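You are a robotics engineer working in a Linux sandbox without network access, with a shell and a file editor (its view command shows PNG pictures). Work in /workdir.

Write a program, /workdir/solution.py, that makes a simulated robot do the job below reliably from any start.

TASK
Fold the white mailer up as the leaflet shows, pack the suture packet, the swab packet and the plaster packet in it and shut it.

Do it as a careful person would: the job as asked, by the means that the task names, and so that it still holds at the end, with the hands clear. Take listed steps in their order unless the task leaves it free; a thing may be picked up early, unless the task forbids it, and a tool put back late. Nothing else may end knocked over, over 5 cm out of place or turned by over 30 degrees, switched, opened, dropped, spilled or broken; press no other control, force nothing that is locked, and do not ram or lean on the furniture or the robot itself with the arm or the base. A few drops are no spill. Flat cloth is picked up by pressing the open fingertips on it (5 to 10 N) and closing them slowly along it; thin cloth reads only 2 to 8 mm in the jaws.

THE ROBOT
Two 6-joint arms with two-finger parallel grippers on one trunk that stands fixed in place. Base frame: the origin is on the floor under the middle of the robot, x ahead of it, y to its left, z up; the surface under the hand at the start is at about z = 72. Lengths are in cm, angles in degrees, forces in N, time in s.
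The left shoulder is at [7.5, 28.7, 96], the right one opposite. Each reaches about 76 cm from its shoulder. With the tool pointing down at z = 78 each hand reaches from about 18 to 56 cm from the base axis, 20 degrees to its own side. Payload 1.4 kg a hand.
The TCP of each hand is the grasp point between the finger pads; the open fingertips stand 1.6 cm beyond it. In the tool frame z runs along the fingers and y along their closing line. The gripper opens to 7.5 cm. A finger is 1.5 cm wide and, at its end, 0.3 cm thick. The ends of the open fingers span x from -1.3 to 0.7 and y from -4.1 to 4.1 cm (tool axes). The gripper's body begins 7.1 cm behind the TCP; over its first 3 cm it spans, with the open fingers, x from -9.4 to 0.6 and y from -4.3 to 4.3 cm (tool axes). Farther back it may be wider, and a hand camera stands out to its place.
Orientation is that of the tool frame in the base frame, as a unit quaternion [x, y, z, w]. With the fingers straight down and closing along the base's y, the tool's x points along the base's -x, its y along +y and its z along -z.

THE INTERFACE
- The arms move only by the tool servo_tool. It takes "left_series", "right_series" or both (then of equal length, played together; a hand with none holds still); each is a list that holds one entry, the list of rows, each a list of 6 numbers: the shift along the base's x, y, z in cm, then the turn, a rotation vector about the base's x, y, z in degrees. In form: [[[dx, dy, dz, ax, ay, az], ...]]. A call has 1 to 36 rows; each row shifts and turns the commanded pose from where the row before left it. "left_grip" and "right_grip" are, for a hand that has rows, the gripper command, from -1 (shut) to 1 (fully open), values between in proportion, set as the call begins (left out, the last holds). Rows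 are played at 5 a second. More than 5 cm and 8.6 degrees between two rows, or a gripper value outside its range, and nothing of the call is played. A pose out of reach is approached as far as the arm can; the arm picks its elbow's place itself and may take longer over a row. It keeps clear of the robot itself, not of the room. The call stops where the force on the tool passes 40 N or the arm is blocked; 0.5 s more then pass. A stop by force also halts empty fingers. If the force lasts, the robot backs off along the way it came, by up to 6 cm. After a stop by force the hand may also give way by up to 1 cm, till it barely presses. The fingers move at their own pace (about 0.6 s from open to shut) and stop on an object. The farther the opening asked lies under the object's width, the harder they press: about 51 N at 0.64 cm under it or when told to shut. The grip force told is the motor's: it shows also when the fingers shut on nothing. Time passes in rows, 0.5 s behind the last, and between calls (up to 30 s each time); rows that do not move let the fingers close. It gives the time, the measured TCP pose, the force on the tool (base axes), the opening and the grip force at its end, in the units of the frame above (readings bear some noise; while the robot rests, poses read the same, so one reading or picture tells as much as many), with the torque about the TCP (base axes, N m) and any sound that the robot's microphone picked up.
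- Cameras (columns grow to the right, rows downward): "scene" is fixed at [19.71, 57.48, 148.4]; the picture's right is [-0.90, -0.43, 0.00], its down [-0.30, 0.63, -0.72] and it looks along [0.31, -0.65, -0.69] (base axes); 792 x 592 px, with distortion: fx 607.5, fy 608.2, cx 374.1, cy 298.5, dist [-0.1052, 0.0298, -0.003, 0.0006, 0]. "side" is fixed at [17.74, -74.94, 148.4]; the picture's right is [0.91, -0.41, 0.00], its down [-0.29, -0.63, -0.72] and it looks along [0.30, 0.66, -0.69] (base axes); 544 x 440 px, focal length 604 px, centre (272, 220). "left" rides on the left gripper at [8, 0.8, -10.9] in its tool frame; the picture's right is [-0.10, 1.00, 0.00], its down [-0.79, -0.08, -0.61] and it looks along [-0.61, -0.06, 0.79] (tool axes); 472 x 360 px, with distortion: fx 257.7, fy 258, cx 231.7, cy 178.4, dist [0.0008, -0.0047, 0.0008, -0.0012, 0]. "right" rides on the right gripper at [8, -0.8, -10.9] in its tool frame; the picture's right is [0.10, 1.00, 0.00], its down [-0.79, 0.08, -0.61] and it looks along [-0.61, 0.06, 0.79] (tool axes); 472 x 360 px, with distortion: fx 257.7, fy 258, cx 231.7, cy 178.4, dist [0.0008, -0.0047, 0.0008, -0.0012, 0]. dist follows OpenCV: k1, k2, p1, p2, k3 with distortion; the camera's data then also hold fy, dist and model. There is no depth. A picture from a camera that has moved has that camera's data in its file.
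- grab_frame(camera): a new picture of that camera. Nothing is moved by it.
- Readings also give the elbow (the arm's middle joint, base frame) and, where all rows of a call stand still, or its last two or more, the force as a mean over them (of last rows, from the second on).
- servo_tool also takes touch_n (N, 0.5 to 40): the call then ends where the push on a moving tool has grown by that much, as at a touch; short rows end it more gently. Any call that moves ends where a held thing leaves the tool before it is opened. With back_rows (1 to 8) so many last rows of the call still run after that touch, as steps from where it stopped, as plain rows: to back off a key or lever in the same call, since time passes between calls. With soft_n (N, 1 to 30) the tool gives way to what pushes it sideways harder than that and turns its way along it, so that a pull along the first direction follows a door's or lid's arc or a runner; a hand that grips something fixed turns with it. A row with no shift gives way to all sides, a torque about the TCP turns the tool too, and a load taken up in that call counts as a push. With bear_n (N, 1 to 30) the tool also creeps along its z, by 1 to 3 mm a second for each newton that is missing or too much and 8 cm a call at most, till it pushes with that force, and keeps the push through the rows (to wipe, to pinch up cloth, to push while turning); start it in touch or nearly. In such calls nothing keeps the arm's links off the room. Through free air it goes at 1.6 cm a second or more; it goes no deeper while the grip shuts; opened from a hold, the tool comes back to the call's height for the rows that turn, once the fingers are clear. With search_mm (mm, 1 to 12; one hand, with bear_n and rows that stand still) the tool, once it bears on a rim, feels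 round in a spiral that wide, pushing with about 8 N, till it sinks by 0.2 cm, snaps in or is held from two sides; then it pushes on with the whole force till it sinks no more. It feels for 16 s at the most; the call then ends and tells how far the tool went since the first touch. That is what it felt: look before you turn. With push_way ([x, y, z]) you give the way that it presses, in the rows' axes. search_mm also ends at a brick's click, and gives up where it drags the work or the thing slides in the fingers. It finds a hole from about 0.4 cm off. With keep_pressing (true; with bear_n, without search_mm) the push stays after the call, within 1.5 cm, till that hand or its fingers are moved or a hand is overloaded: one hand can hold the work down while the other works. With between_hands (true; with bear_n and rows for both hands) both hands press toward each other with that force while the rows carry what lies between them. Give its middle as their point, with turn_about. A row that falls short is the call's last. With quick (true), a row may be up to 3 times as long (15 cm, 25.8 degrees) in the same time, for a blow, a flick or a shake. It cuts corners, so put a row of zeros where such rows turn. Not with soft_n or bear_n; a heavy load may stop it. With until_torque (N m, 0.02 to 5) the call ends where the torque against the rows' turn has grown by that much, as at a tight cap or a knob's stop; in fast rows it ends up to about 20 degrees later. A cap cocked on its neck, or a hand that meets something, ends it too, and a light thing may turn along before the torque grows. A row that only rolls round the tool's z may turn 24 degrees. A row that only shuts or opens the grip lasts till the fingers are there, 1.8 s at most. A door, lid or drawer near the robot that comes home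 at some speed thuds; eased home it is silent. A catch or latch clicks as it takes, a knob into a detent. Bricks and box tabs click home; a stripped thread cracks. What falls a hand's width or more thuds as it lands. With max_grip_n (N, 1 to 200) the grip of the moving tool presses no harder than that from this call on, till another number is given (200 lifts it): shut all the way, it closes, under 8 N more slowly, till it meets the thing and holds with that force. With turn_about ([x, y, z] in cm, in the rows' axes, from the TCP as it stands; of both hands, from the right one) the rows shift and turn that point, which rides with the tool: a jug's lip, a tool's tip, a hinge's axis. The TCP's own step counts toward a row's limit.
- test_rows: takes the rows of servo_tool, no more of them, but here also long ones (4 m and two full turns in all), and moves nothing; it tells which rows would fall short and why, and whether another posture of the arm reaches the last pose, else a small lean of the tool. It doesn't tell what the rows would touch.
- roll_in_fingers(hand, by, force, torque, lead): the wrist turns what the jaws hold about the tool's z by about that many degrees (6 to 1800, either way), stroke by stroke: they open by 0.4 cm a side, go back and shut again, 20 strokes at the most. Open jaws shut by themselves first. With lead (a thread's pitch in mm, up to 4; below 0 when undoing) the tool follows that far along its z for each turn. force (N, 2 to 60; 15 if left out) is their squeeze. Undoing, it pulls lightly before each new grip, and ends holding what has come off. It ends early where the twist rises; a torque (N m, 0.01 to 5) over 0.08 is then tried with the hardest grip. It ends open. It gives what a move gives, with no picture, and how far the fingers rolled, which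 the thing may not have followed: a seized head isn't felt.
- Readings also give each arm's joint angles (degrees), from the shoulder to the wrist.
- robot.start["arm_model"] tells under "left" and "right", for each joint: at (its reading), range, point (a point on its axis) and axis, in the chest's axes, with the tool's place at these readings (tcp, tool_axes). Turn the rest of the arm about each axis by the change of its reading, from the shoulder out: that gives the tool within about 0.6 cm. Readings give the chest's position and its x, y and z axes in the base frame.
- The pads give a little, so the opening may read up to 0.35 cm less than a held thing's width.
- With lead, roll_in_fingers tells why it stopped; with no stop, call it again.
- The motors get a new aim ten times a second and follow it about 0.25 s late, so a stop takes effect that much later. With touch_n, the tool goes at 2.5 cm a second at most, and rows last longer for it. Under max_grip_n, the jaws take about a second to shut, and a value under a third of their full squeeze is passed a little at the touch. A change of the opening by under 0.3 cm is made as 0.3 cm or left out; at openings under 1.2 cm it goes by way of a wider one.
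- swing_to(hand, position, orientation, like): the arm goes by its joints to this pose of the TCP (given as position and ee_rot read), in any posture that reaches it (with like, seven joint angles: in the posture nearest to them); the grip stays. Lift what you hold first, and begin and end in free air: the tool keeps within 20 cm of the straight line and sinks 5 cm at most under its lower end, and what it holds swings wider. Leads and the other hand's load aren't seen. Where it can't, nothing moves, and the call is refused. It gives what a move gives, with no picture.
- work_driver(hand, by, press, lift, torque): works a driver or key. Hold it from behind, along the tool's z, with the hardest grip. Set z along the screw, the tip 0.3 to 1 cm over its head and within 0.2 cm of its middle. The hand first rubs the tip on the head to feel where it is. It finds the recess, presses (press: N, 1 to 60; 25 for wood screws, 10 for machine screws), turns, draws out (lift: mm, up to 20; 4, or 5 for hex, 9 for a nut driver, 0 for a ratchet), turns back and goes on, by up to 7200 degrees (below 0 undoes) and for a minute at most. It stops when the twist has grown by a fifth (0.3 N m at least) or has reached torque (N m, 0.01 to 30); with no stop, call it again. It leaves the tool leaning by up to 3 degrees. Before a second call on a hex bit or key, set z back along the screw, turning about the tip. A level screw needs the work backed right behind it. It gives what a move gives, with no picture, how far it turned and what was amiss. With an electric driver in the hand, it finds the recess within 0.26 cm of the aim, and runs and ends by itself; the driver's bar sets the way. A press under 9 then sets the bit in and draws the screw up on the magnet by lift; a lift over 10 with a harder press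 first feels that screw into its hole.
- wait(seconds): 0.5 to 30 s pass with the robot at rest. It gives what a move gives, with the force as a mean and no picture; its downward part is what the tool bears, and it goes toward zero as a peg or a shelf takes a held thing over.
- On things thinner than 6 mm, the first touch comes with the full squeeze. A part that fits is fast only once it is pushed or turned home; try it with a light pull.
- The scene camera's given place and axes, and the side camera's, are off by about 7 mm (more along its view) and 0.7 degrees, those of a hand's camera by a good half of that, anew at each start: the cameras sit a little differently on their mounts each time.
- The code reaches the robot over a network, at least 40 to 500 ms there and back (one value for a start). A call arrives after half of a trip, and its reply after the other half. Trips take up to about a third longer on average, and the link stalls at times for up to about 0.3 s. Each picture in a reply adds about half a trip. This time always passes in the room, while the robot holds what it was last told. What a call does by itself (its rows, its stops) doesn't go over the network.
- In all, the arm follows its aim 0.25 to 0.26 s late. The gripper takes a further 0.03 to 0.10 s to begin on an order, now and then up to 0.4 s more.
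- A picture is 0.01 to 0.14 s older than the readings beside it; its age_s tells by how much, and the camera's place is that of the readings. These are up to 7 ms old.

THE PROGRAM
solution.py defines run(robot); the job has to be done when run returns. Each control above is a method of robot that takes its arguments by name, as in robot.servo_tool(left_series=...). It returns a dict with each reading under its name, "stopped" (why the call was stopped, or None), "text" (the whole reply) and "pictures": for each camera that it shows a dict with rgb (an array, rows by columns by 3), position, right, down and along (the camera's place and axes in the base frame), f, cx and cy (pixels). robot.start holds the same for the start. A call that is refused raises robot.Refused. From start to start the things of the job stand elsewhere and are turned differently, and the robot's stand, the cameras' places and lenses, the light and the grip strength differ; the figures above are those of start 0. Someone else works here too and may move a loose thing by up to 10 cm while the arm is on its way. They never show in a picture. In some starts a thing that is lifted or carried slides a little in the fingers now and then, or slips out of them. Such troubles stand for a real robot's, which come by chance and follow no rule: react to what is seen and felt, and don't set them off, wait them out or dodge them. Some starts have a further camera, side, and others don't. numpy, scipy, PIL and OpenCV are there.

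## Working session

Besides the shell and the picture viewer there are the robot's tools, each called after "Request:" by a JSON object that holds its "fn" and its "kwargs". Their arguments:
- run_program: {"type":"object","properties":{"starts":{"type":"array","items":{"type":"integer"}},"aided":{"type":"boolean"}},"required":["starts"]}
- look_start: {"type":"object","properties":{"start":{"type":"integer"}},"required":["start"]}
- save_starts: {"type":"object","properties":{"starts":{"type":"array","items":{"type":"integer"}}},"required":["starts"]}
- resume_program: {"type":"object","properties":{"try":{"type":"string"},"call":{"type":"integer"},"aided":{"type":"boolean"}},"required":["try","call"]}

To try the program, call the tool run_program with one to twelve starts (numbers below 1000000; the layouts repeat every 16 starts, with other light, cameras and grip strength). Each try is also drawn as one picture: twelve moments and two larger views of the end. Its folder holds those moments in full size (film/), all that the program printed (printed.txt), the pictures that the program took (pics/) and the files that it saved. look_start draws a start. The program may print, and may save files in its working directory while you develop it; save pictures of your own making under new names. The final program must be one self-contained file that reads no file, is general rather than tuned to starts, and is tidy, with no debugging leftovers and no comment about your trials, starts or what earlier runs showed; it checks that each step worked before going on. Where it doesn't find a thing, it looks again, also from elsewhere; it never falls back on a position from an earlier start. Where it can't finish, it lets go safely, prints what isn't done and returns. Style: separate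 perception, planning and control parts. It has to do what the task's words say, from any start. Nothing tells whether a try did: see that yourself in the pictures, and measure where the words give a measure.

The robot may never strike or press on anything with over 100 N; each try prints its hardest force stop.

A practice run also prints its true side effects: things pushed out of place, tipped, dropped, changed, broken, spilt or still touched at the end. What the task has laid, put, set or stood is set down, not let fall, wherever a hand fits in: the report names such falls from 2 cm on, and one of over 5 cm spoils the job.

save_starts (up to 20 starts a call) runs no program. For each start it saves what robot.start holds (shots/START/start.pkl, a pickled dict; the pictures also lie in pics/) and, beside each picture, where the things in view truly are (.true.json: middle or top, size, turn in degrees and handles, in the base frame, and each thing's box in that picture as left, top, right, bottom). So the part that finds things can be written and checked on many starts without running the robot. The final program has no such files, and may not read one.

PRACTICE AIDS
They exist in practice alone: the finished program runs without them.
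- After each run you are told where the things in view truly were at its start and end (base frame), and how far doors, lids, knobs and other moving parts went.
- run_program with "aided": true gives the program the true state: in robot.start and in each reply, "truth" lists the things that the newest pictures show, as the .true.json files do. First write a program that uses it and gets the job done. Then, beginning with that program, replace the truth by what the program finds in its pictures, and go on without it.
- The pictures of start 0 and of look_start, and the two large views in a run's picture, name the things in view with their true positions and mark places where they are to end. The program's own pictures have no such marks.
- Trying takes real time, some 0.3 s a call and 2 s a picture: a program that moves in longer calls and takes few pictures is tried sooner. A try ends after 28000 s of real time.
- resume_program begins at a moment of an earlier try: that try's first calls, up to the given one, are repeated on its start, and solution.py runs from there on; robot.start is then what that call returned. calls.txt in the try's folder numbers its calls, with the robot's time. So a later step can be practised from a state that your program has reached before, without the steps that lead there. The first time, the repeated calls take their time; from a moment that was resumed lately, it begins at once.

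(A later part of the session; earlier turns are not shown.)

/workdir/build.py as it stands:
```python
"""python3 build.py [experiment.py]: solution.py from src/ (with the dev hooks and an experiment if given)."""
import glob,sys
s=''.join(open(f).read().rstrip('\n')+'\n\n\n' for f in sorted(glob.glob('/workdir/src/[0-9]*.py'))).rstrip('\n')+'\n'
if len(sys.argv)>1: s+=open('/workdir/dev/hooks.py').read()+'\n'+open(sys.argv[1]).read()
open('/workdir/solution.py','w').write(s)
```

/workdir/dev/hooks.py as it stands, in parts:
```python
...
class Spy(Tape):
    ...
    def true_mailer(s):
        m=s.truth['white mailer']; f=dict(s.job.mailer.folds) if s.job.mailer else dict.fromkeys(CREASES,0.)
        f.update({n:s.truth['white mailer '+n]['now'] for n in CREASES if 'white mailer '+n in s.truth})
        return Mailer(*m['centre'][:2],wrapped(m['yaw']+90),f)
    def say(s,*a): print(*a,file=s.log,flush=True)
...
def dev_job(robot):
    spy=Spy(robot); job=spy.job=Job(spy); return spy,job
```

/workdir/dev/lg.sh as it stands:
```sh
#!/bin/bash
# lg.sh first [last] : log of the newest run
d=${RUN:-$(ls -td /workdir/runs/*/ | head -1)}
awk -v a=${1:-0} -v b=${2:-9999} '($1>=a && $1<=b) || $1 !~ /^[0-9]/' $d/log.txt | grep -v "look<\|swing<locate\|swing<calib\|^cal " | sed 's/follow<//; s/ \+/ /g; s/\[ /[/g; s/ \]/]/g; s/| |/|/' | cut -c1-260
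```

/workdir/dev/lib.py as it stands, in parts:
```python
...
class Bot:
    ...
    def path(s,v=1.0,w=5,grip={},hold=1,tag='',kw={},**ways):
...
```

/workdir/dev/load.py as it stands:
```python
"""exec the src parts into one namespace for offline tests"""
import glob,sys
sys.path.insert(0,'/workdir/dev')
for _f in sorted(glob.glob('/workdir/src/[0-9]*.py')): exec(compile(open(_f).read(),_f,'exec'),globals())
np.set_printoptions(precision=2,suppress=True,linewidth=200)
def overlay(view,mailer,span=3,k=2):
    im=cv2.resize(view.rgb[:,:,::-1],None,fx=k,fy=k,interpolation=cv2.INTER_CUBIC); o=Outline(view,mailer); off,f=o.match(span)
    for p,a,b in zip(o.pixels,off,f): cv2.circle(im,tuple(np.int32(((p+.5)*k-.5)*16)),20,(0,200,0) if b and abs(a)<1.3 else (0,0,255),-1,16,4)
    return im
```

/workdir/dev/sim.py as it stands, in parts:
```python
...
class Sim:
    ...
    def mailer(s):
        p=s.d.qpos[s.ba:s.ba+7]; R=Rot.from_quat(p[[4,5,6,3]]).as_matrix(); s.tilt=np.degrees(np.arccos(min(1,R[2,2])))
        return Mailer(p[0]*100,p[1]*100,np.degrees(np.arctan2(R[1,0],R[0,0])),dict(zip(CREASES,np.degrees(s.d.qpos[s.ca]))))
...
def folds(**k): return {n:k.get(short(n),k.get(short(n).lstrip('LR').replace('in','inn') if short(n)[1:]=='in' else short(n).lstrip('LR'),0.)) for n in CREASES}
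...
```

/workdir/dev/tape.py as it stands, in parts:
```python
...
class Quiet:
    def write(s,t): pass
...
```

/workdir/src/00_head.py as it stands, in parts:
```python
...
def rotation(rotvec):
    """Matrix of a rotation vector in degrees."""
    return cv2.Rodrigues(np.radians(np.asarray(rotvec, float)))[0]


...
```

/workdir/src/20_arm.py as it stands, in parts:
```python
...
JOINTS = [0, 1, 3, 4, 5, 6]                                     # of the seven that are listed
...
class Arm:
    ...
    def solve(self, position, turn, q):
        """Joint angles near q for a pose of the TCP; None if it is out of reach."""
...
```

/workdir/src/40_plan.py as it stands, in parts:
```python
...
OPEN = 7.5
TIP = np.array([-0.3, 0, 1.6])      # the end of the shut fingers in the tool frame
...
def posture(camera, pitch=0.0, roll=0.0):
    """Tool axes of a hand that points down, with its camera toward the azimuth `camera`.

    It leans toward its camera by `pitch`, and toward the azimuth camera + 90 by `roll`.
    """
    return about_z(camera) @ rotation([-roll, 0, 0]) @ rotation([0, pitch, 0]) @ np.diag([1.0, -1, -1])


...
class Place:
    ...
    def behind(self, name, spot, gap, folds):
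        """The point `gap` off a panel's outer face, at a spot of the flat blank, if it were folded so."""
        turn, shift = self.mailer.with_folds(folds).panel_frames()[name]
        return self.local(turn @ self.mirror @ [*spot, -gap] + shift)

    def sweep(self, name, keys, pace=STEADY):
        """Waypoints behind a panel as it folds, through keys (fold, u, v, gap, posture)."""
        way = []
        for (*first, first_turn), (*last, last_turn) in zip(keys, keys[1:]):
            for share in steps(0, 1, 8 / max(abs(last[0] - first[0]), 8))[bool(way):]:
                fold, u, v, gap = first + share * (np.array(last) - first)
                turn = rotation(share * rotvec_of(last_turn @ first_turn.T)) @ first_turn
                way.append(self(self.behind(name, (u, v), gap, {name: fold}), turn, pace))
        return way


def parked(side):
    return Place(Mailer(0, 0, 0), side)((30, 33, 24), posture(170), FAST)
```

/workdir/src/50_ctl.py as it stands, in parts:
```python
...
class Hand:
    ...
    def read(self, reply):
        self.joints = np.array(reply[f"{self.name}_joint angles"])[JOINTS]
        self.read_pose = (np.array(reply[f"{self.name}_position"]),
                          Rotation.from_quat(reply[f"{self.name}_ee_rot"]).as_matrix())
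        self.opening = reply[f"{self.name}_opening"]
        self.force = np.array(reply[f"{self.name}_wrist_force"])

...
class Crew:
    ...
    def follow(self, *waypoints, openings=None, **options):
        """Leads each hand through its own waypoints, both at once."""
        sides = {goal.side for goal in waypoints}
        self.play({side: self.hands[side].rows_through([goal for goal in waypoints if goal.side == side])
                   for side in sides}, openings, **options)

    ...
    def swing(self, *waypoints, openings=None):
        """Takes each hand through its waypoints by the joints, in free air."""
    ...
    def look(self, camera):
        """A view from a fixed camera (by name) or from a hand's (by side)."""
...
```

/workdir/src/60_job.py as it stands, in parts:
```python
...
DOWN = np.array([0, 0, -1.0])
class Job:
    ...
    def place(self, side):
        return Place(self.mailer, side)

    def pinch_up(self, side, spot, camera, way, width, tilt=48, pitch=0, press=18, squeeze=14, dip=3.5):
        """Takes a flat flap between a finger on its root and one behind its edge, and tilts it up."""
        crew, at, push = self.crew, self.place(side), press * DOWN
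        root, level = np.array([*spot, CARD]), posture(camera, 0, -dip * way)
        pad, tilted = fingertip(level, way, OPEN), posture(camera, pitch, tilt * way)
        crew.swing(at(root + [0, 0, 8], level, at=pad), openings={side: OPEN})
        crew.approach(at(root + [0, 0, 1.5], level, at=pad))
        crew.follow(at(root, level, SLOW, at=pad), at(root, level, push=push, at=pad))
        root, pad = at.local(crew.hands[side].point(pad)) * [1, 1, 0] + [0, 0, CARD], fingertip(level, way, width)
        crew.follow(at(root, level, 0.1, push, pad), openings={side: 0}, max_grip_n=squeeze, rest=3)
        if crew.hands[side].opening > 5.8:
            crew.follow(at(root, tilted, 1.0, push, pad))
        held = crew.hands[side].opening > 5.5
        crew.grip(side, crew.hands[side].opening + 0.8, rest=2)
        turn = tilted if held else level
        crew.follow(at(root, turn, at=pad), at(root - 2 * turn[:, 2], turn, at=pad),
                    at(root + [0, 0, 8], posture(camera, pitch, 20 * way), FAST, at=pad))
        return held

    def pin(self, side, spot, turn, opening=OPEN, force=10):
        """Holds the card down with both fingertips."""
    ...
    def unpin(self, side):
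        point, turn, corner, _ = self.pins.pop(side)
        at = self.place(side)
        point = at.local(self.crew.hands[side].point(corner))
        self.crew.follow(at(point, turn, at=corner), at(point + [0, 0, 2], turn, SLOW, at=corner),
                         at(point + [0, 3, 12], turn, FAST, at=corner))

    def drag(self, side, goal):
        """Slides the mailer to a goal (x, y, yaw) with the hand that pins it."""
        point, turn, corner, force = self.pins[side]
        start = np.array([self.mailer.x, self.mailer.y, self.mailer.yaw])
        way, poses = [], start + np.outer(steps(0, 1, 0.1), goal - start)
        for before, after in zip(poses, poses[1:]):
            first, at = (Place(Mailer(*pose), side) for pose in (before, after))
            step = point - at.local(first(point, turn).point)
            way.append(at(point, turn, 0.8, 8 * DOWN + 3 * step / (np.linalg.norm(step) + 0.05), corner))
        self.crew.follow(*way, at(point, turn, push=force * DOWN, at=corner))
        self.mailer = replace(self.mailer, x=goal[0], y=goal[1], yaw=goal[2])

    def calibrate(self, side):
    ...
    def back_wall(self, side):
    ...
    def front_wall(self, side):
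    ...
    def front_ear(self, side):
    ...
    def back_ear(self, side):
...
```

```bash
cd /workdir && dev/lg.sh 42 | grep -v "swing<\|approach"
```

```text
try {'press': 18, 'squeeze': 13, 'dip': 3.5}
44 t120 pinch_up box 36.0 1.5 0 | l [-8.4 6.8 -0.1] e[-0.1 0.3 -0.2] r[0.8 -0.3 0.] F[1 -1 -21] op7.5
45 t122 pinch_up box 35.9 1.4 0 | l [-8.2 7. -0.1] e[-0.1 0. -0.2] r[0.9 -0.6 -0.3] F[2 4 -19] op7.0
46 t126 pinch_up box 36.2 1.6 1 | front=12 | l [-6.8 6.7 2.1] e[0.5 -0.2 -0.6] r[-0.8 -1.1 -0.4] F[1 0 -16] op3.8
47 t128 grip<pinch_up box 36.2 1.6 1 | l [-7.1 6.7 2.4] e[0.1 -0.2 -0.4] r[-0.7 0.2 -0.1] F[2 1 -16] op4.5
48 t133 pinch_up box 35.5 1.6 1 | front=10 | l [-7.3 6.9 9.3] e[0.1 0.1 -0.2] r[0.5 -0.1 0.5] F[4 -2 0] op4.6
try {'press': 25, 'squeeze': 19, 'dip': 4}
51 t141 pinch_up box 35.5 1.6 1 | l [-8.5 7.3 -0.2] e[-0.1 0.8 -0.2] r[1.6 -0.5 0.2] F[-1 0 -27] op7.5
52 t144 pinch_up box 35.5 1.6 1 | l [-8.2 7.3 -0.2] e[0.1 0. -0.3] r[-0.4 -0.7 0.4] F[0 3 -20] op6.8
53 t148 pinch_up box 35.4 1.5 1 | front=67 | l [-7.5 6.3 3.] e[-0.4 -1.1 0.2] r[-1.7 1.6 0.6] F[1 4 -24] op5.5
54 t150 grip<pinch_up box 35.5 1.6 1 | front=32 | l [-7.6 6.3 3.1] e[-0.4 -1. 0.3] r[-1.8 1.8 0.4] F[3 2 -22] op6.1
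55 t155 pinch_up box 35.5 1.6 1 | l [-7.6 7.2 9.6] e[0.4 -0.1 0.1] r[-0.1 -0.6 0.2] F[4 -1 0] op6.3
try {'press': 18, 'squeeze': 13, 'dip': 3.5}
59 t165 pinch_up box 35.5 1.6 1 | l [7.9 10.8 -0.] e[-0.1 0. -0.1] r[1.2 -0.7 0.2] F[4 1 -20] op7.4
60 t167 pinch_up box 35.7 1.6 0 | l [7.7 10.9 0.1] e[0.4 -0. -0.] r[0.8 -1.7 0.2] F[-4 2 -15] op6.9
61 t173 pinch_up box 35.3 1.8 0 | back=5 | l [5.1 10.8 0.4] e[-1.5 0.1 -2.4] r[-1. 3.9 -1.6] F[-3 1 -8] op0.0
62 t174 grip<pinch_up box 35.3 1.8 0 | l [5.3 10.9 0.7] e[-1.2 0.1 -2.2] r[-0.8 3. -1.3] F[-1 0 -10] op0.7
63 t179 pinch_up box 37.0 2.2 -3 T4 | l [5.2 10.8 9.4] e[0. 0.2 -0.1] r[-0.2 0.2 0.1] F[-5 2 0] op0.8
try {'press': 25, 'squeeze': 19, 'dip': 4}
66 t187 pinch_up box 37.0 2.2 -3 T4 | l [7.8 11.3 0.1] e[-0.3 0.5 0.1] r[1.8 -0.2 0.2] F[5 1 -29] op7.4
67 t190 pinch_up box 37.3 2.3 -3 | l [7.8 11.1 0.] e[0.6 -0.1 -0.] r[0.5 -1.7 -0.1] F[-3 2 -23] op6.2
68 t195 pinch_up box 36.9 2.3 -4 T2 | back=56 Lbe=9 | l [7.6 11.3 3.1] e[1.3 0. 0.2] r[-2.4 -3.1 0.9] F[0 1 -3] op5.5 stopped:stopped in row 15 (left hand): the arm was blocked; the commanded pose is now the measured one
```

```bash
cd /workdir && python3 - <<'E'
s=open('src/60_job.py').read()
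s=s.replace("tilt=48, pitch=0, press=18, squeeze=14, dip=3.5","tilt=40, pitch=0, press=25, squeeze=19, dip=4")
s=s.replace("crew.follow(at(root, tilted, 1.0, push, pad))","crew.follow(at(root, posture(camera, pitch / 2, tilt * way / 2), 1.0, push, pad), at(root, tilted, 1.0, 0.6 * push, pad))")
open('src/60_job.py','w').write(s)
E
cat > dev/e1.py <<'E'
def run(robot):
    spy,job=dev_job(robot); crew=job.crew
    def locate(side=None):
        if side:
            at=job.place(side)
            for p,t in(((0,21,15),posture(90,15)),((-4,20,16),posture(135,10))): crew.swing(at(p,t),openings={side:OPEN}); crew.look(side)
        job.mailer=spy.true_mailer()
    try:
        locate(); crew.swing(parked(1),parked(-1))
        for side in(1,-1): spy.say('cal',job.calibrate(side),crew.hands[side].arm.errors)
        job.pin(1,(0,0),posture(180)); job.drag(1,np.array([37,0,0.])); job.unpin(1); locate(1)
        job.pin(-1,(0,18.5),posture(90,38)); locate()
        for name,pre,args in(('front wall',((-8,8,12),posture(90,25)),((-4.6,6.5),90,-1,7.0,40,20)),('back wall',((8,13,10),posture(90,30)),((4.3,10.8),90,1,6.9))):
            for k in range(3):
                crew.swing(job.place(1)(*pre)); job.pinch_up(1,*args); locate(1)
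                if job.mailer.folds[name]>14: break
        job.back_wall(1); locate(1); job.unpin(-1); crew.swing(parked(-1))
        job.pin(1,(-1.5,0),posture(180,20)); job.drag(1,np.array([43,0,0.])); job.unpin(1); locate(1); job.pin(-1,(0,18.5),posture(90,38)); locate()
        job.front_wall(1); locate(1); job.front_ear(1); locate(); job.back_ear(1); locate(1)
        job.unpin(-1); job.pin(1,(0,18.5),posture(90,38)); locate(-1)
        crew.swing(job.place(-1)((-6,17,13),posture(90,40,20)),openings={-1:0}); job.front_ear(-1); locate(); job.back_ear(-1); locate(-1)
    except Trouble as e: print('TROUBLE',e)
E
python3 build.py dev/e1.py
```

```text
(no output)
```

Request:
{"fn": "resume_program", "kwargs": {"try": "runs/021_start3", "call": 41, "aided": true}}

```text
start 3: the program crashed; ended at 118 s after 1 calls; force stops 0; side effects: none; picture: runs/025_start3/film.png
truly, at the start (base frame, cm): white mailer middle [35.3, 5.6, 72.1], turned -92.0 degrees; suture packet middle [37.5, 37.2, 72.8], turned 17.0 degrees; white mailer inside top [35.7, 5.6, 72.3], turned -92.0 degrees; swab packet middle [58.9, 28.5, 72.8], turned -123.0 degrees; plaster packet middle [42.7, -40.2, 72.8], turned -45.0 degrees; suture hank middle [33.8, 58.1, 75.7], turned -90.0 degrees; suture hank middle [33.8, 55.1, 75.7], turned -90.0 degrees; suture hank middle [33.8, 61.1, 75.7], turned -90.0 degrees; suture hank middle [33.8, 52.1, 75.7], turned -90.0 degrees; suture hank middle [33.8, 49.1, 75.7], turned -90.0 degrees; suture hank middle [33.8, 46.1, 75.7], turned -90.0 degrees; hank block middle [33.8, 53.5, 73.4], turned -90.0 degrees; white mailer right front ear middle [26.6, -5.5, 72.1], turned to -0.0 degrees (shut 90.0, open 0.0); domed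 lid middle [48.3, 55.0, 75.5], turned -90.0 degrees; white mailer right outer wall middle [34.9, -6.9, 72.1], turned to -0.0 degrees (shut 90.0, open 0.0); white mailer right wall top middle [34.8, -10.4, 72.1], turned to 0.0 degrees (shut 90.0, open 0.0)
truly, at the end (base frame, cm): white mailer middle [36.0, 1.5, 72.1], turned -90.0 degrees; suture packet middle [37.5, 37.2, 72.8], turned 17.0 degrees; white mailer inside top [36.4, 1.5, 72.3], turned -90.0 degrees; swab packet middle [58.9, 28.5, 72.8], turned -123.0 degrees; plaster packet middle [42.7, -40.2, 72.8], turned -45.0 degrees; white mailer left front ear middle [27.5, 12.8, 72.2], turned to 0.0 degrees (shut 90.0, open 0.0); white mailer left outer wall middle [35.9, 14.0, 72.2], turned to 0.0 degrees (shut 90.0, open 0.0); white mailer front wall middle [27.4, 1.4, 72.2], turned to 0.0 degrees (shut 90.0, open 0.0); white mailer left wall top middle [35.9, 17.4, 72.2], turned to -0.0 degrees (shut 90.0, open 0.0); white mailer left inner wall middle [35.9, 20.9, 72.2], turned to -0.0 degrees (shut 90.0, open 0.0); white mailer left back ear middle [44.3, 12.9, 72.2], turned to 0.0 degrees (shut 90.0, open 0.0); white mailer back wall middle [44.5, 1.5, 72.1], turned to -0.0 degrees (shut 90.0, open 0.0); white mailer right front ear middle [27.6, -9.9, 72.2], turned to 0.0 degrees (shut 90.0, open 0.0); white mailer right outer wall middle [36.0, -11.0, 72.2], turned to 0.0 degrees (shut 90.0, open 0.0); white mailer left lid wing middle [52.9, 12.0, 72.2], turned to 0.0 degrees (shut 90.0, open 0.0); white mailer right back ear middle [44.4, -9.9, 72.2], turned to 0.0 degrees (shut 90.0, open 0.0)
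truly, parts that move: white mailer right front ear turns from 90 (shut) to 0 (open) degrees: -0 at the start, -0 to -0 on the way, 0 at the end; white mailer right outer wall turns from 90 (shut) to 0 (open) degrees: -0 at the start, -0 to -0 on the way, 0 at the end; white mailer right wall top turns from 90 (shut) to 0 (open) degrees: 0 at the start, 0 to 0 on the way, 0 at the end; white mailer left front ear turns from 90 (shut) to 0 (open) degrees: 0 at the start, 0 to 0 on the way, 0 at the end; white mailer left outer wall turns from 90 (shut) to 0 (open) degrees: 0 at the start, 0 to 0 on the way, 0 at the end; white mailer front wall turns from 90 (shut) to 0 (open) degrees: 0 at the start, 0 to 0 on the way, 0 at the end; white mailer left wall top turns from 90 (shut) to 0 (open) degrees: -0 at the start, -0 to -0 on the way, -0 at the end; white mailer left inner wall turns from 90 (shut) to 0 (open) degrees: -0 at the start, -0 to -0 on the way, -0 at the end
TAPE DIFFERS at call 34
Traceback (most recent call last):
  File "solution.py", line 858, in run
    job.pin(-1,(0,18.5),posture(90,38)); locate()
    ~~~~~~~^^^^^^^^^^^^^^^^^^^^^^^^^^^^
  File "solution.py", line 736, in pin
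    crew.approach(at(point + [0, 0, 1.5], turn, at=corner))
    ~~~~~~~~~~~~~^^^^^^^^^^^^^^^^^^^^^^^^^^^^^^^^^^^^^^^^^^
  File "solution.py", line 666, in approach
    self.follow(*waypoints, **options)
    ~~~~~~~~~~~^^^^^^^^^^^^^^^^^^^^^^^
  File "solution.py", line 661, in follow
    self.play({side: self.hands[side].rows_through([goal for goal in waypoints if goal.side == side])
    ~~~~~~~~~^^^^^^^^^^^^^^^^^^^^^^^^^^^^^^^^^^^^^^^^^^^^^^^^^^^^^^^^^^^^^^^^^^^^^^^^^^^^^^^^^^^^^^^^
  File "solution.py", line 656, in play
    self.take(self.robot.servo_tool(**call))
              ~~~~~~~~~~~~~~~~~~~~~^^^^^^^^
  File "solution.py", line 834, in call
    r=inner(**a); s.note(r); who=[f.function for f in inspect.stack(0)[1:7] if f.function not in('play','take','<listcomp>','run')][:2]; txt=''
  File "/workdir/dev/tape.py", line 44, in call
    r=getattr(s.robot,name)(**a); pickle.dump((name,a,pack(r)),s.f); s.f.flush(); return r
Refused: row 1 steps farther than a row can; nothing moved
```

```bash
cd /workdir && dev/lg.sh 42 | grep -v "swing<\|approach\|unpin"
```

```text
(no output)
```

```bash
cd /workdir && echo "021_start3 40" > dev/resume.txt
```

```text
(no output)
```

Request:
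{"fn": "resume_program", "kwargs": {"try": "runs/021_start3", "call": 40, "aided": true}}

```text
start 3: the program ran to its end; ended at 335 s after 77 calls; force stops 1, the hardest at 40 N; side effects: kit box right inner is still touched; picture: runs/026_start3/film.png
truly, at the start (base frame, cm): white mailer middle [35.3, 5.6, 72.1], turned -92.0 degrees; suture packet middle [37.5, 37.2, 72.8], turned 17.0 degrees; white mailer inside top [35.7, 5.6, 72.3], turned -92.0 degrees; swab packet middle [58.9, 28.5, 72.8], turned -123.0 degrees; plaster packet middle [42.7, -40.2, 72.8], turned -45.0 degrees; suture hank middle [33.8, 58.1, 75.7], turned -90.0 degrees; suture hank middle [33.8, 55.1, 75.7], turned -90.0 degrees; suture hank middle [33.8, 61.1, 75.7], turned -90.0 degrees; suture hank middle [33.8, 52.1, 75.7], turned -90.0 degrees; suture hank middle [33.8, 49.1, 75.7], turned -90.0 degrees; suture hank middle [33.8, 46.1, 75.7], turned -90.0 degrees; hank block middle [33.8, 53.5, 73.4], turned -90.0 degrees; white mailer right front ear middle [26.6, -5.5, 72.1], turned to -0.0 degrees (shut 90.0, open 0.0); domed lid middle [48.3, 55.0, 75.5], turned -90.0 degrees; white mailer right outer wall middle [34.9, -6.9, 72.1], turned to -0.0 degrees (shut 90.0, open 0.0); white mailer right wall top middle [34.8, -10.4, 72.1], turned to 0.0 degrees (shut 90.0, open 0.0)
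truly, at the end (base frame, cm): white mailer middle [41.0, -0.4, 72.2], turned -89.0 degrees; suture packet middle [37.5, 37.2, 72.8], turned 17.0 degrees; white mailer inside top [41.4, -0.4, 72.3], turned -89.0 degrees; swab packet middle [58.9, 28.5, 72.8], turned -123.0 degrees; plaster packet middle [42.7, -40.2, 72.8], turned -45.0 degrees; white mailer right inner wall middle [41.4, -19.8, 72.1], turned to 0.2 degrees (shut 90.0, open 0.0); white mailer right wall top middle [41.3, -16.4, 72.2], turned to -0.2 degrees (shut 90.0, open 0.0); white mailer right outer wall middle [41.3, -12.9, 72.2], turned to -0.0 degrees (shut 90.0, open 0.0); white mailer left front ear middle [32.6, 10.8, 73.0], turned to -0.0 degrees (shut 90.0, open 0.0); white mailer front wall middle [32.7, -0.6, 73.1], turned to 16.9 degrees (shut 90.0, open 0.0); white mailer right back ear middle [47.4, -11.7, 75.1], turned to -0.9 degrees (shut 90.0, open 0.0); white mailer right front ear middle [33.0, -11.9, 73.0], turned to 0.5 degrees (shut 90.0, open 0.0); white mailer right lid wing middle [48.2, -10.8, 83.5], turned to 0.0 degrees (shut 90.0, open 0.0); white mailer left outer wall middle [40.8, 12.1, 72.2], turned to 0.1 degrees (shut 90.0, open 0.0); white mailer left wall top middle [40.8, 15.6, 72.2], turned to 0.0 degrees (shut 90.0, open 0.0); white mailer left inner wall middle [40.7, 19.0, 72.2], turned to -0.2 degrees (shut 90.0, open 0.0)
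truly, parts that move: white mailer right front ear turns from 90 (shut) to 0 (open) degrees: -0 at the start, -0 to 0.5 on the way, 0.5 at the end; white mailer right outer wall turns from 90 (shut) to 0 (open) degrees: -0 at the start, -0.1 to 2.5 on the way, -0 at the end; white mailer right wall top turns from 90 (shut) to 0 (open) degrees: 0 at the start, -0.2 to 1.7 on the way, -0.2 at the end; white mailer left inner wall turns from 90 (shut) to 0 (open) degrees: 0 at the start, -0.3 to 0 on the way, -0.2 at the end; white mailer left wall top turns from 90 (shut) to 0 (open) degrees: 0 at the start, 0 to 0.4 on the way, 0 at the end; white mailer left front ear turns from 90 (shut) to 0 (open) degrees: -0 at the start, -0 to -0 on the way, -0 at the end; white mailer left outer wall turns from 90 (shut) to 0 (open) degrees: -0 at the start, -0 to 0.2 on the way, 0.1 at the end; white mailer right inner wall turns from 90 (shut) to 0 (open) degrees: 0 at the start, 0 to 1.4 on the way, 0.2 at the end
TAPE DIFFERS at call 34
TROUBLE stopped in row 14 (left hand): the force on the tool passed its limit at 40 N (the readings are from after the stop); the commanded pose is now the measured one
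```

```bash
cd /workdir && dev/lg.sh 41 | grep -v "swing<\|approach\|unpin"
```

```text
43 t126 pin box 36.0 1.5 0 | r [-0.4 18. 0.8] e[-0.4 -0.1 0.2] r[-0.5 0.7 0.2] F[2 -2 -16] op7.5
47 t136 pinch_up box 36.0 1.5 0 | l [-8.6 7.3 -0.3] e[-0.2 0.8 -0.3] r[1.6 -0.3 0.1] F[0 -1 -28] op7.5
48 t139 pinch_up box 36.0 1.5 0 | l [-8.4 7.4 -0.3] e[-0. 0.1 -0.3] r[-0.1 -1. 0.1] F[0 3 -20] op7.0
49 t143 pinch_up box 36.0 1.5 0 | front=44 | l [-7.9 6.8 2.7] e[-0.4 -0.5 0.1] r[-0.1 1.1 0.8] F[4 2 -14] op5.8
50 t144 grip<pinch_up box 36.0 1.5 0 | front=17 | l [-8. 6.8 2.8] e[-0.5 -0.5 0.3] r[-0.6 1.5 0.6] F[0 1 -14] op6.5
51 t147 pinch_up box 36.0 1.5 0 | l [-8.3 7.1 9.6] e[-0.2 -0.2 0.1] r[-0.5 0.3 -0.1] F[-3 0 0] op6.6
59 t164 pinch_up box 36.0 1.5 0 | l [7.9 11. 0.] e[-0.1 0.2 -0.] r[2.1 -1.1 0.3] F[5 0 -27] op7.4
60 t166 pinch_up box 36.2 1.5 0 | l [7.7 11.1 0.] e[0.3 0.1 -0.1] r[1.7 -1.7 0.4] F[0 0 -19] op6.8
61 t170 pinch_up box 35.8 1.5 1 | back=6 | l [6.9 10.8 1.7] e[-0.3 -0. -0.8] r[-2. 1. -0.3] F[-4 0 -7] op4.2
62 t172 grip<pinch_up box 35.8 1.5 1 | l [7.1 10.9 1.9] e[-0.2 0.1 -0.6] r[-1.5 0.1 -0.] F[-4 0 -8] op5.0
63 t176 pinch_up box 35.8 1.5 1 | l [7.9 10.9 9.4] e[0.1 0.1 -0.1] r[-0. 0.3 -0.2] F[-3 2 0] op5.0
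71 t193 pinch_up box 35.8 1.5 1 | l [7.9 11. 0.] e[-0.2 0.2 -0.] r[2.4 -1.1 0.3] F[6 1 -27] op7.4
72 t195 pinch_up box 36.0 1.6 0 | l [7.6 11. 0.] e[0.4 0.1 -0.] r[1.7 -1.8 0.3] F[-1 2 -22] op6.8
73 t199 pinch_up box 35.5 1.6 2 | back=46 Lbe=9 | l [7.7 10.7 2.2] e[0.5 0. -0.4] r[-2.4 -0.2 0.8] F[-6 0 -8] op5.5
74 t200 grip<pinch_up box 35.5 1.6 2 | back=12 Lbe=0 | l [7.9 10.7 2.4] e[0.7 0. -0.1] r[-2.2 -1.1 0.9] F[-5 0 -8] op6.3
75 t203 pinch_up box 35.5 1.6 2 | l [8.2 10.7 9.4] e[0.3 0. -0.1] r[0.1 -0.5 0.4] F[5 -3 0] op6.3
83 t220 pinch_up box 35.5 1.6 2 | back=9 | l [7.8 11.2 0.] e[-0.2 0.4 -0.] r[3. -1.1 0.4] F[5 1 -26] op7.4
84 t223 pinch_up box 35.7 1.6 1 | back=13 | l [7.4 11.4 0.] e[0.3 0.1 -0.] r[1.5 -1.9 0.1] F[-2 2 -22] op6.9
85 t226 pinch_up box 35.1 1.7 3 | back=54 Lbe=4 | l [7.6 11. 2.2] e[0.4 0.1 -0.3] r[-2.5 -0.4 0.8] F[-6 -1 -9] op5.4
86 t228 grip<pinch_up box 35.1 1.7 3 | back=14 Lbe=1 | l [7.8 11. 2.3] e[0.5 0.1 -0.2] r[-2.1 -1. 0.9] F[-5 -1 -9] op6.2
87 t232 pinch_up box 35.1 1.7 3 | l [7.8 11. 9.3] e[-0.1 0.1 -0.2] r[-0. 0.7 -0.1] F[-4 2 1] op6.2
93 t250 back_wall box 35.2 1.6 3 T6 | back=34 lid=3 Rout=2 | l [19.9 6.6 11.] e[29.2 0.2 4.] r[-17.7 -12.8 44.1] F[-5 -1 2] op0.0
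94 t258 back_wall box 35.2 1.7 3 | lid=8 Rout=0 | l [-5.5 6. 13.1] e[3.7 -0.3 6.1] r[-0.9 -0.3 0.5] F[-2 0 0] op0.0
95 t260 back_wall box 35.2 1.7 3 | lid=27 Rbe=-4 | l [-9.2 6.2 7.3] e[0.1 -0.1 0.2] r[-0.5 0.2 0.4] F[-2 0 -4] op0.0
96 t271 wait<back_wall box 35.2 1.7 3 | 
97 t277 back_wall box 35.2 1.7 3 | back=82 lid=13 Rbe=-1 | l [9.5 17. 17.5] e[-0. -0. -0.1] r[-0.2 0.5 0.1] F[3 1 0] op0.0
106 t304 pin box 35.2 1.0 3 | l [-1.1 0.8 0.4] e[-0.1 0.1 -0.] r[-0. -0. 0.3] F[2 -1 -13] op7.5
107 t307 drag box 41.0 -0.4 1 | back=76 | l [-0.1 0.4 0.5] e[-1.1 0. 0.] r[-0. 2.7 -0.4] F[5 -2 -12] op7.5
115 t329 pin box 41.0 -0.4 1 | r [-0.1 18. 0.9] e[-0.1 -0.1 0.3] r[-0.5 -0. 0.3] F[1 -2 -14] op7.5
117 t335 front_wall box 41.0 -0.4 1 | l [-13.4 5.8 0.2] e[-12.3 0.8 -2.3] r[1.9 -22.4 -1.3] F[2 0 -2] op0.0 stopped:stopped in row 14 (left hand): the force on the tool passed its limit at 40 N (the readings are from after the stop); the commanded pose is now 
```

View /workdir/runs/026_start3/film.png

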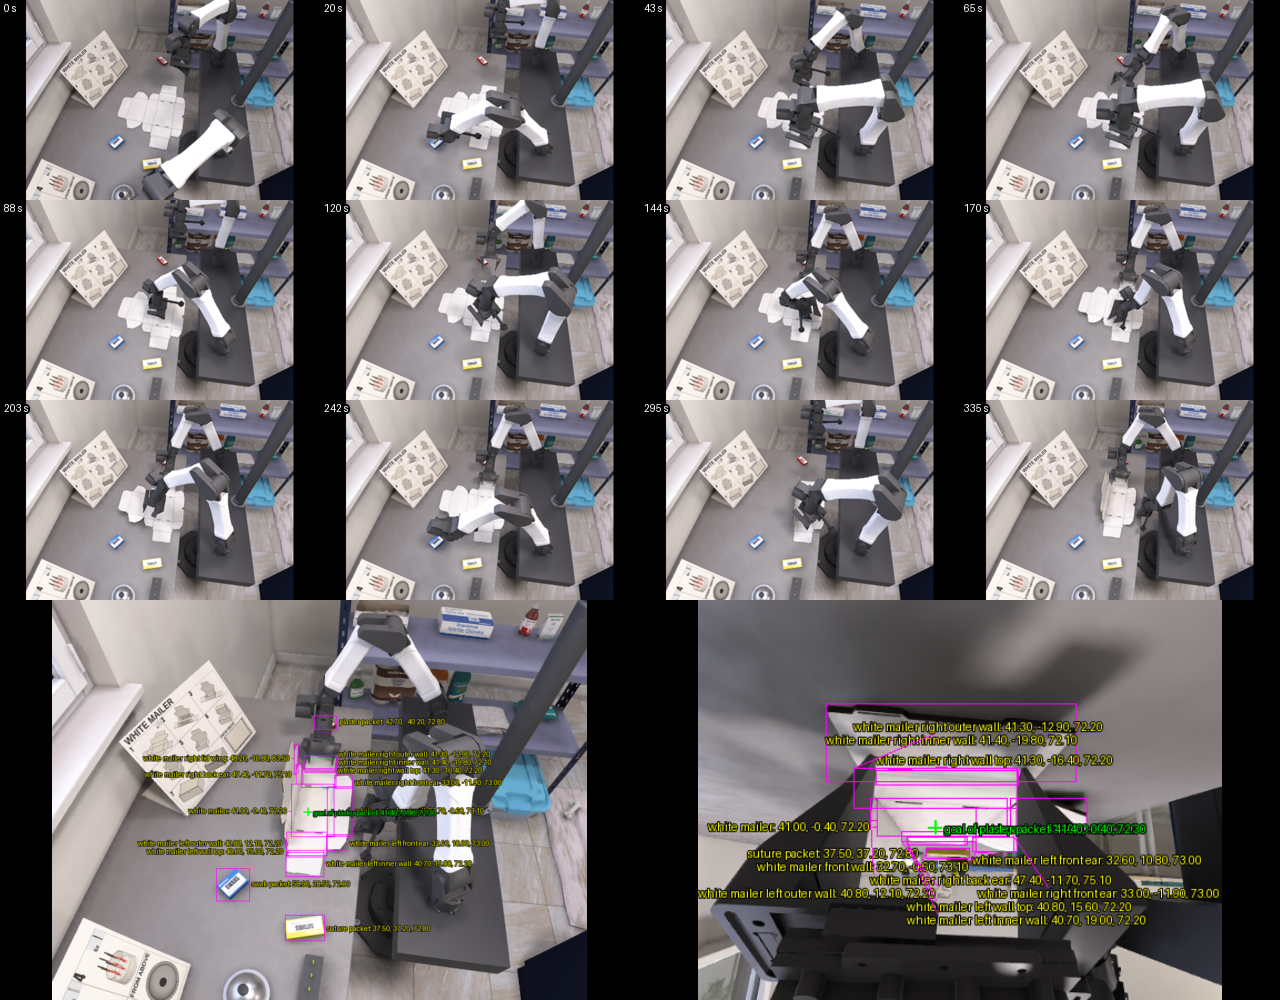

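```bash
cd /workdir && python3 - <<'E'
s=open('src/40_plan.py').read()
s=s.replace("""                way.append(self(self.behind(name, (u, v), gap, {name: fold}), turn, pace))""","""                point = self.behind(name, (u, v), gap, {name: fold})
                way.append(self(np.maximum(point, [-np.inf, -np.inf, 0.7]), turn, pace))""")
open('src/40_plan.py','w').write(s)
E
python3 build.py dev/e1.py; echo "026_start3 116" > dev/resume.txt
```

```text
(no output)
```

Request:
{"fn": "resume_program", "kwargs": {"try": "runs/026_start3", "call": 116, "aided": true}}

```text
start 3: the program ran to its end; ended at 345 s after 1 calls; force stops 1, the hardest at 40 N; side effects: kit box right inner is still touched; picture: runs/027_start3/film.png
truly, at the start (base frame, cm): white mailer middle [35.3, 5.6, 72.1], turned -92.0 degrees; suture packet middle [37.5, 37.2, 72.8], turned 17.0 degrees; white mailer inside top [35.7, 5.6, 72.3], turned -92.0 degrees; swab packet middle [58.9, 28.5, 72.8], turned -123.0 degrees; plaster packet middle [42.7, -40.2, 72.8], turned -45.0 degrees; suture hank middle [33.8, 58.1, 75.7], turned -90.0 degrees; suture hank middle [33.8, 55.1, 75.7], turned -90.0 degrees; suture hank middle [33.8, 61.1, 75.7], turned -90.0 degrees; suture hank middle [33.8, 52.1, 75.7], turned -90.0 degrees; suture hank middle [33.8, 49.1, 75.7], turned -90.0 degrees; suture hank middle [33.8, 46.1, 75.7], turned -90.0 degrees; hank block middle [33.8, 53.5, 73.4], turned -90.0 degrees; white mailer right front ear middle [26.6, -5.5, 72.1], turned to -0.0 degrees (shut 90.0, open 0.0); domed lid middle [48.3, 55.0, 75.5], turned -90.0 degrees; white mailer right outer wall middle [34.9, -6.9, 72.1], turned to -0.0 degrees (shut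 90.0, open 0.0); white mailer right wall top middle [34.8, -10.4, 72.1], turned to 0.0 degrees (shut 90.0, open 0.0)
truly, at the end (base frame, cm): white mailer middle [41.0, -0.4, 72.2], turned -89.0 degrees; suture packet middle [37.5, 37.2, 72.8], turned 17.0 degrees; white mailer inside top [41.4, -0.4, 72.3], turned -89.0 degrees; swab packet middle [58.9, 28.5, 72.8], turned -123.0 degrees; plaster packet middle [42.7, -40.2, 72.8], turned -45.0 degrees; white mailer right inner wall middle [41.4, -19.8, 72.1], turned to 0.2 degrees (shut 90.0, open 0.0); white mailer right wall top middle [41.3, -16.4, 72.2], turned to -0.2 degrees (shut 90.0, open 0.0); white mailer right outer wall middle [41.3, -12.9, 72.2], turned to -0.0 degrees (shut 90.0, open 0.0); white mailer left front ear middle [32.6, 10.8, 73.0], turned to -0.0 degrees (shut 90.0, open 0.0); white mailer front wall middle [32.7, -0.6, 73.1], turned to 16.9 degrees (shut 90.0, open 0.0); white mailer right back ear middle [47.4, -11.7, 75.1], turned to -0.9 degrees (shut 90.0, open 0.0); white mailer right front ear middle [33.0, -11.9, 73.0], turned to 0.5 degrees (shut 90.0, open 0.0); white mailer right lid wing middle [48.2, -10.8, 83.5], turned to 0.0 degrees (shut 90.0, open 0.0); white mailer left outer wall middle [40.8, 12.1, 72.2], turned to 0.1 degrees (shut 90.0, open 0.0); white mailer left wall top middle [40.8, 15.6, 72.2], turned to 0.0 degrees (shut 90.0, open 0.0); white mailer left inner wall middle [40.7, 19.0, 72.2], turned to -0.2 degrees (shut 90.0, open 0.0)
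truly, parts that move: white mailer right front ear turns from 90 (shut) to 0 (open) degrees: -0 at the start, -0 to 0.5 on the way, 0.5 at the end; white mailer right outer wall turns from 90 (shut) to 0 (open) degrees: -0 at the start, -0.1 to 2.5 on the way, -0 at the end; white mailer right wall top turns from 90 (shut) to 0 (open) degrees: 0 at the start, -0.2 to 1.7 on the way, -0.2 at the end; white mailer right inner wall turns from 90 (shut) to 0 (open) degrees: 0 at the start, 0 to 1.4 on the way, 0.2 at the end; white mailer left inner wall turns from 90 (shut) to 0 (open) degrees: -0 at the start, -0.3 to -0 on the way, -0.2 at the end; white mailer left wall top turns from 90 (shut) to 0 (open) degrees: -0 at the start, -0 to 0.4 on the way, 0 at the end; white mailer right back ear turns from 90 (shut) to 0 (open) degrees: 0 at the start, -6.1 to 0 on the way, -0.9 at the end; white mailer left outer wall turns from 90 (shut) to 0 (open) degrees: 0 at the start, 0 to 0.2 on the way, 0.1 at the end
TAPE DIFFERS at call 34
TROUBLE stopped in row 14 (left hand): the force on the tool passed its limit at 40 N (the readings are from after the stop); the commanded pose is now the measured one
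```

```bash
cd /workdir && dev/lg.sh 117 | grep -v "swing<\|approach\|unpin"
```

```text
117 t345 front_wall box 41.0 -0.4 1 | l [-13.1 5.7 0.3] e[-12. 0.7 -2.2] r[1.8 -22.4 -1.1] F[0 -1 1] op0.0 stopped:stopped in row 14 (left hand): the force on the tool passed its limit at 40 N (the readings are from after the stop); the commanded pose is now t
```

```bash
cd /workdir && cat > dev/rows.py <<'E'
"""rows.py run call [side]: commanded joints per row of a recorded call"""
import sys; sys.path.insert(0,'/workdir/dev')
from load import *
from tape import load as tl
T=tl(sys.argv[1]); n=int(sys.argv[2]); h=sys.argv[3] if len(sys.argv)>3 else 'left'
arm=Arm(T[0][2],1 if h=='left' else -1)
prev=[r for _,_,r in T[:n] if h+'_position' in r][-1]
p=np.array(prev[h+'_position']); R=Rotation.from_quat(prev[h+'_ee_rot']).as_matrix(); q=np.array(prev[h+'_joint angles'])[JOINTS]
print(q)
for i,row in enumerate(np.array(T[n][1][h+'_series'][0])):
    p=p+row[:3]; R=rotation(row[3:])@R; q1=arm.solve(p,R,q)
    print(i+1,row.round(1),(p+R@TIP).round(1),None if q1 is None else q1.round(0)); q=q if q1 is None else q1
r=T[n][2]; print(r['text'][:900])
E
python3 dev/rows.py 027_start3 117 | head -22; python3 dev/rows.py 027_start3 117 | tail -22 | cut -c1-300 | grep -v "^[0-9]"
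```

```text
[ 26.8  -4.9 138.6  29.8  71.  -56.7]
1 [-0.6 -1.5 -2.5  2.4  2.1  1.9] [28.  14.1 81.8] [ 32.   1. 139.  24.  74. -50.]
2 [ 0.1 -2.4 -1.1 -0.4 -0.6  0. ] [28.1 11.6 80.6] [ 36.   5. 139.  19.  75. -46.]
3 [ 0.4 -2.8 -0.9 -0.9 -1.   0. ] [28.5  8.8 79.8] [ 40.  10. 136.  14.  76. -42.]
4 [-0.3 -2.3 -1.4 -0.2 -0.1  0. ] [28.2  6.5 78.4] [ 44.  14. 135.  10.  77. -38.]
5 [-0.3 -2.3 -1.4 -0.2 -0.   0. ] [28.   4.3 77. ] [ 47.  19. 133.   6.  79. -35.]
6 [-0.9  1.  -1.3  1.3 -2.4  0. ] [27.2  5.3 75.7] [ 49.  19. 137.   1.  82. -34.]
7 [ 0.   0.  -0.6  0.  -3.6  0. ] [27.3  5.3 75.1] [ 50.  20. 140.  -4.  85. -34.]
8 [ 0.   0.  -0.6  0.  -3.6  0. ] [27.4  5.3 74.6] [ 52.  20. 143. -10.  88. -34.]
9 [ 0.   0.  -0.6  0.  -3.6  0. ] [27.5  5.4 74. ] [ 54.  22. 145. -16.  91. -34.]
10 [ 0.1  0.  -0.6  0.1 -3.7 -0.3] [27.7  5.4 73.5] [ 55.  24. 147. -22.  95. -34.]
11 [ 0.1  0.  -0.6  0.4 -4.  -0.7] [27.8  5.4 73. ] [ 57.  26. 149. -28.  98. -35.]
12 [ 0.1  0.  -0.6  0.2 -3.7 -0.3] [28.   5.4 72.4] [ 59.  29. 151. -35. 102. -36.]
13 [ 1.4 -0.7  0.1 -1.1  0.8  0.1] [29.3  4.7 72.6] [ 56.  29. 148. -33. 100. -37.]
14 [ 0.7  0.1 -0.1  0.3  0.2  0. ] [30.   4.9 72.5] [ 55.  30. 147. -33.  99. -38.]
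15 [ 0.3 -0.3  0.6 -0.7 -0.5 -0. ] [30.4  4.6 73.1] [ 55.  29. 147. -32.  99. -38.]
16 [ 0.6 -0.5  1.6 -1.3 -0.9 -0. ] [31.   4.1 74.8] [ 54.  25. 147. -30.  98. -39.]
17 [ 0.3  0.   0.7  0.  -0.  -0. ] [31.3  4.2 75.5] [ 54.  24. 146. -28.  98. -39.]
18 [ 0.4  0.   0.6  0.  -0.  -0. ] [31.8  4.2 76.1] [ 53.  22. 146. -26.  97. -40.]
19 [ 0.5  0.   0.6  0.  -0.  -0. ] [32.3  4.2 76.7] [ 52.  21. 145. -24.  97. -40.]
20 [ 0.6  0.   0.5  0.  -0.  -0. ] [32.9  4.3 77.1] [ 51.  20. 144. -23.  96. -41.]
21 [ 0.7  0.   0.5  0.  -0.  -0. ] [33.5  4.3 77.6] [ 50.  20. 143. -21.  96. -42.]
t: 344.8
left_position: [27.05, 6.09, 73.97]
left_ee_rot: [0.683, 0.664, 0.02, 0.303]
left_wrist_force: [0.2, 0.6, -1.4]
left_ft_torque: [0.0, -0.04, 0.0]
left_opening: 0.0
left_grasp_force: 0.1
left_joint angles: [58.1, 27.2, 0.0, 150.2, -31.6, 99.2, -36.4]
left_elbow: [13.42, 18.09, 119.52]
right_position: [41.55, -19.46, 73.57]
right_ee_rot: [0.684, -0.656, -0.241, -0.209]
right_wrist_force: [0.2, -1.0, 4.6]
right_ft_torque: [-0.02, -0.18, -0.05]
right_opening: 7.48
right_grasp_force: 0.1
right_joint angles: [6.3, 41.9, 0.0, 110.0, 27.3, 52.8, -85.7]
right_elbow: [25.5, -27.79, 115.7]
left joints allow a turn about the tool's z of: [10.0, -40.0]
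chest position: [-0.01, 0.02, 96.0]
chest axes: [[1.0, 0.0, 0.0001], [0.0, 1.0, 0.0], [-0.0001, 0.0, 1.0]]
stops so far: 1, the hardest at 40 N
stopped in row 14 (left hand): the force on the tool passed its limit at 40 N (the readings are fro
```

```bash
cd /workdir && sed -i 's/\[-np.inf, -np.inf, 0.7\]/[-np.inf, -np.inf, 1.2]/' src/40_plan.py && python3 - <<'E'
s=open('src/60_job.py').read()
s=s.replace("tilt=40, pitch=0, press=25, squeeze=19, dip=4","tilt=48, pitch=0, press=26, squeeze=21, dip=4").replace("0.6 * push","0.5 * push")
s=s.replace("self.crew.follow(*way, at(point, turn, push=force * DOWN, at=corner))","self.crew.follow(*way, at(point, turn, push=3 * DOWN, at=corner))")
open('src/60_job.py','w').write(s)
s=open('dev/e1.py').read()
s=s.replace("7.0,40,20","7.0,48,20").replace("job.mailer.folds[name]>14","job.mailer.folds[name]>(20 if name[0]=='f' else 10)")
open('dev/e1.py','w').write(s)
E
python3 build.py dev/e1.py; echo "021_start3 40" > dev/resume.txt
```

```text
(no output)
```

Request:
{"fn": "resume_program", "kwargs": {"try": "runs/021_start3", "call": 40, "aided": true}}

```text
start 3: the program ran to its end; ended at 391 s after 87 calls; force stops 0; side effects: kit box right inner is still touched; picture: runs/028_start3/film.png
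truly, at the start (base frame, cm): white mailer middle [35.3, 5.6, 72.1], turned -92.0 degrees; suture packet middle [37.5, 37.2, 72.8], turned 17.0 degrees; white mailer inside top [35.7, 5.6, 72.3], turned -92.0 degrees; swab packet middle [58.9, 28.5, 72.8], turned -123.0 degrees; plaster packet middle [42.7, -40.2, 72.8], turned -45.0 degrees; suture hank middle [33.8, 58.1, 75.7], turned -90.0 degrees; suture hank middle [33.8, 55.1, 75.7], turned -90.0 degrees; suture hank middle [33.8, 61.1, 75.7], turned -90.0 degrees; suture hank middle [33.8, 52.1, 75.7], turned -90.0 degrees; suture hank middle [33.8, 49.1, 75.7], turned -90.0 degrees; suture hank middle [33.8, 46.1, 75.7], turned -90.0 degrees; hank block middle [33.8, 53.5, 73.4], turned -90.0 degrees; white mailer right front ear middle [26.6, -5.5, 72.1], turned to -0.0 degrees (shut 90.0, open 0.0); domed lid middle [48.3, 55.0, 75.5], turned -90.0 degrees; white mailer right outer wall middle [34.9, -6.9, 72.1], turned to -0.0 degrees (shut 90.0, open 0.0); white mailer right wall top middle [34.8, -10.4, 72.1], turned to 0.0 degrees (shut 90.0, open 0.0)
truly, at the end (base frame, cm): white mailer middle [46.9, -1.5, 72.2], turned -106.0 degrees; suture packet middle [37.5, 37.2, 72.8], turned 17.0 degrees; white mailer inside top [47.2, -1.7, 72.3], turned -106.0 degrees; swab packet middle [58.9, 28.5, 72.8], turned -123.0 degrees; plaster packet middle [42.7, -40.2, 72.8], turned -45.0 degrees; white mailer right inner wall middle [41.5, -20.2, 72.1], turned to 0.3 degrees (shut 90.0, open 0.0); white mailer right wall top middle [42.5, -16.9, 72.1], turned to -0.2 degrees (shut 90.0, open 0.0); white mailer right outer wall middle [43.4, -13.6, 72.2], turned to 0.0 degrees (shut 90.0, open 0.0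); white mailer right back ear middle [49.6, -14.2, 75.1], turned to -0.9 degrees (shut 90.0, open 0.0); white mailer right front ear middle [36.1, -10.3, 73.8], turned to -0.0 degrees (shut 90.0, open 0.0); white mailer left inner wall middle [52.2, 17.1, 72.2], turned to -0.1 degrees (shut 90.0, open 0.0); white mailer left wall top middle [51.3, 13.8, 72.2], turned to 0.1 degrees (shut 90.0, open 0.0); white mailer left lid wing middle [56.6, 6.6, 83.5], turned to 0.2 degrees (shut 90.0, open 0.0); white mailer left outer wall middle [50.3, 10.5, 72.2], turned to 0.0 degrees (shut 90.0, open 0.0); white mailer left back ear middle [55.9, 7.7, 75.1], turned to -0.9 degrees (shut 90.0, open 0.0); white mailer left front ear middle [43.1, 10.1, 75.5], turned to 60.2 degrees (shut 90.0, open 0.0)
truly, parts that move: white mailer right front ear turns from 90 (shut) to 0 (open) degrees: -0 at the start, -0 to -0 on the way, -0 at the end; white mailer right outer wall turns from 90 (shut) to 0 (open) degrees: -0 at the start, -0.1 to 2.8 on the way, 0 at the end; white mailer right wall top turns from 90 (shut) to 0 (open) degrees: 0 at the start, -0.2 to 1.9 on the way, -0.2 at the end; white mailer left inner wall turns from 90 (shut) to 0 (open) degrees: -0 at the start, -0.1 to -0 on the way, -0.1 at the end; white mailer left wall top turns from 90 (shut) to 0 (open) degrees: -0 at the start, -0 to 0.3 on the way, 0.1 at the end; white mailer left outer wall turns from 90 (shut) to 0 (open) degrees: 0 at the start, 0 to 0.3 on the way, 0 at the end; white mailer left front ear turns from 90 (shut) to 0 (open) degrees: 0 at the start, 0 to 103.1 on the way, 60.2 at the end; white mailer left back ear turns from 90 (shut) to 0 (open) degrees: 0 at the start, -1 to 8.8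 on the way, -0.9 at the end
TAPE DIFFERS at call 34
TROUBLE the left hand can't reach [55. 18. 82.]
```

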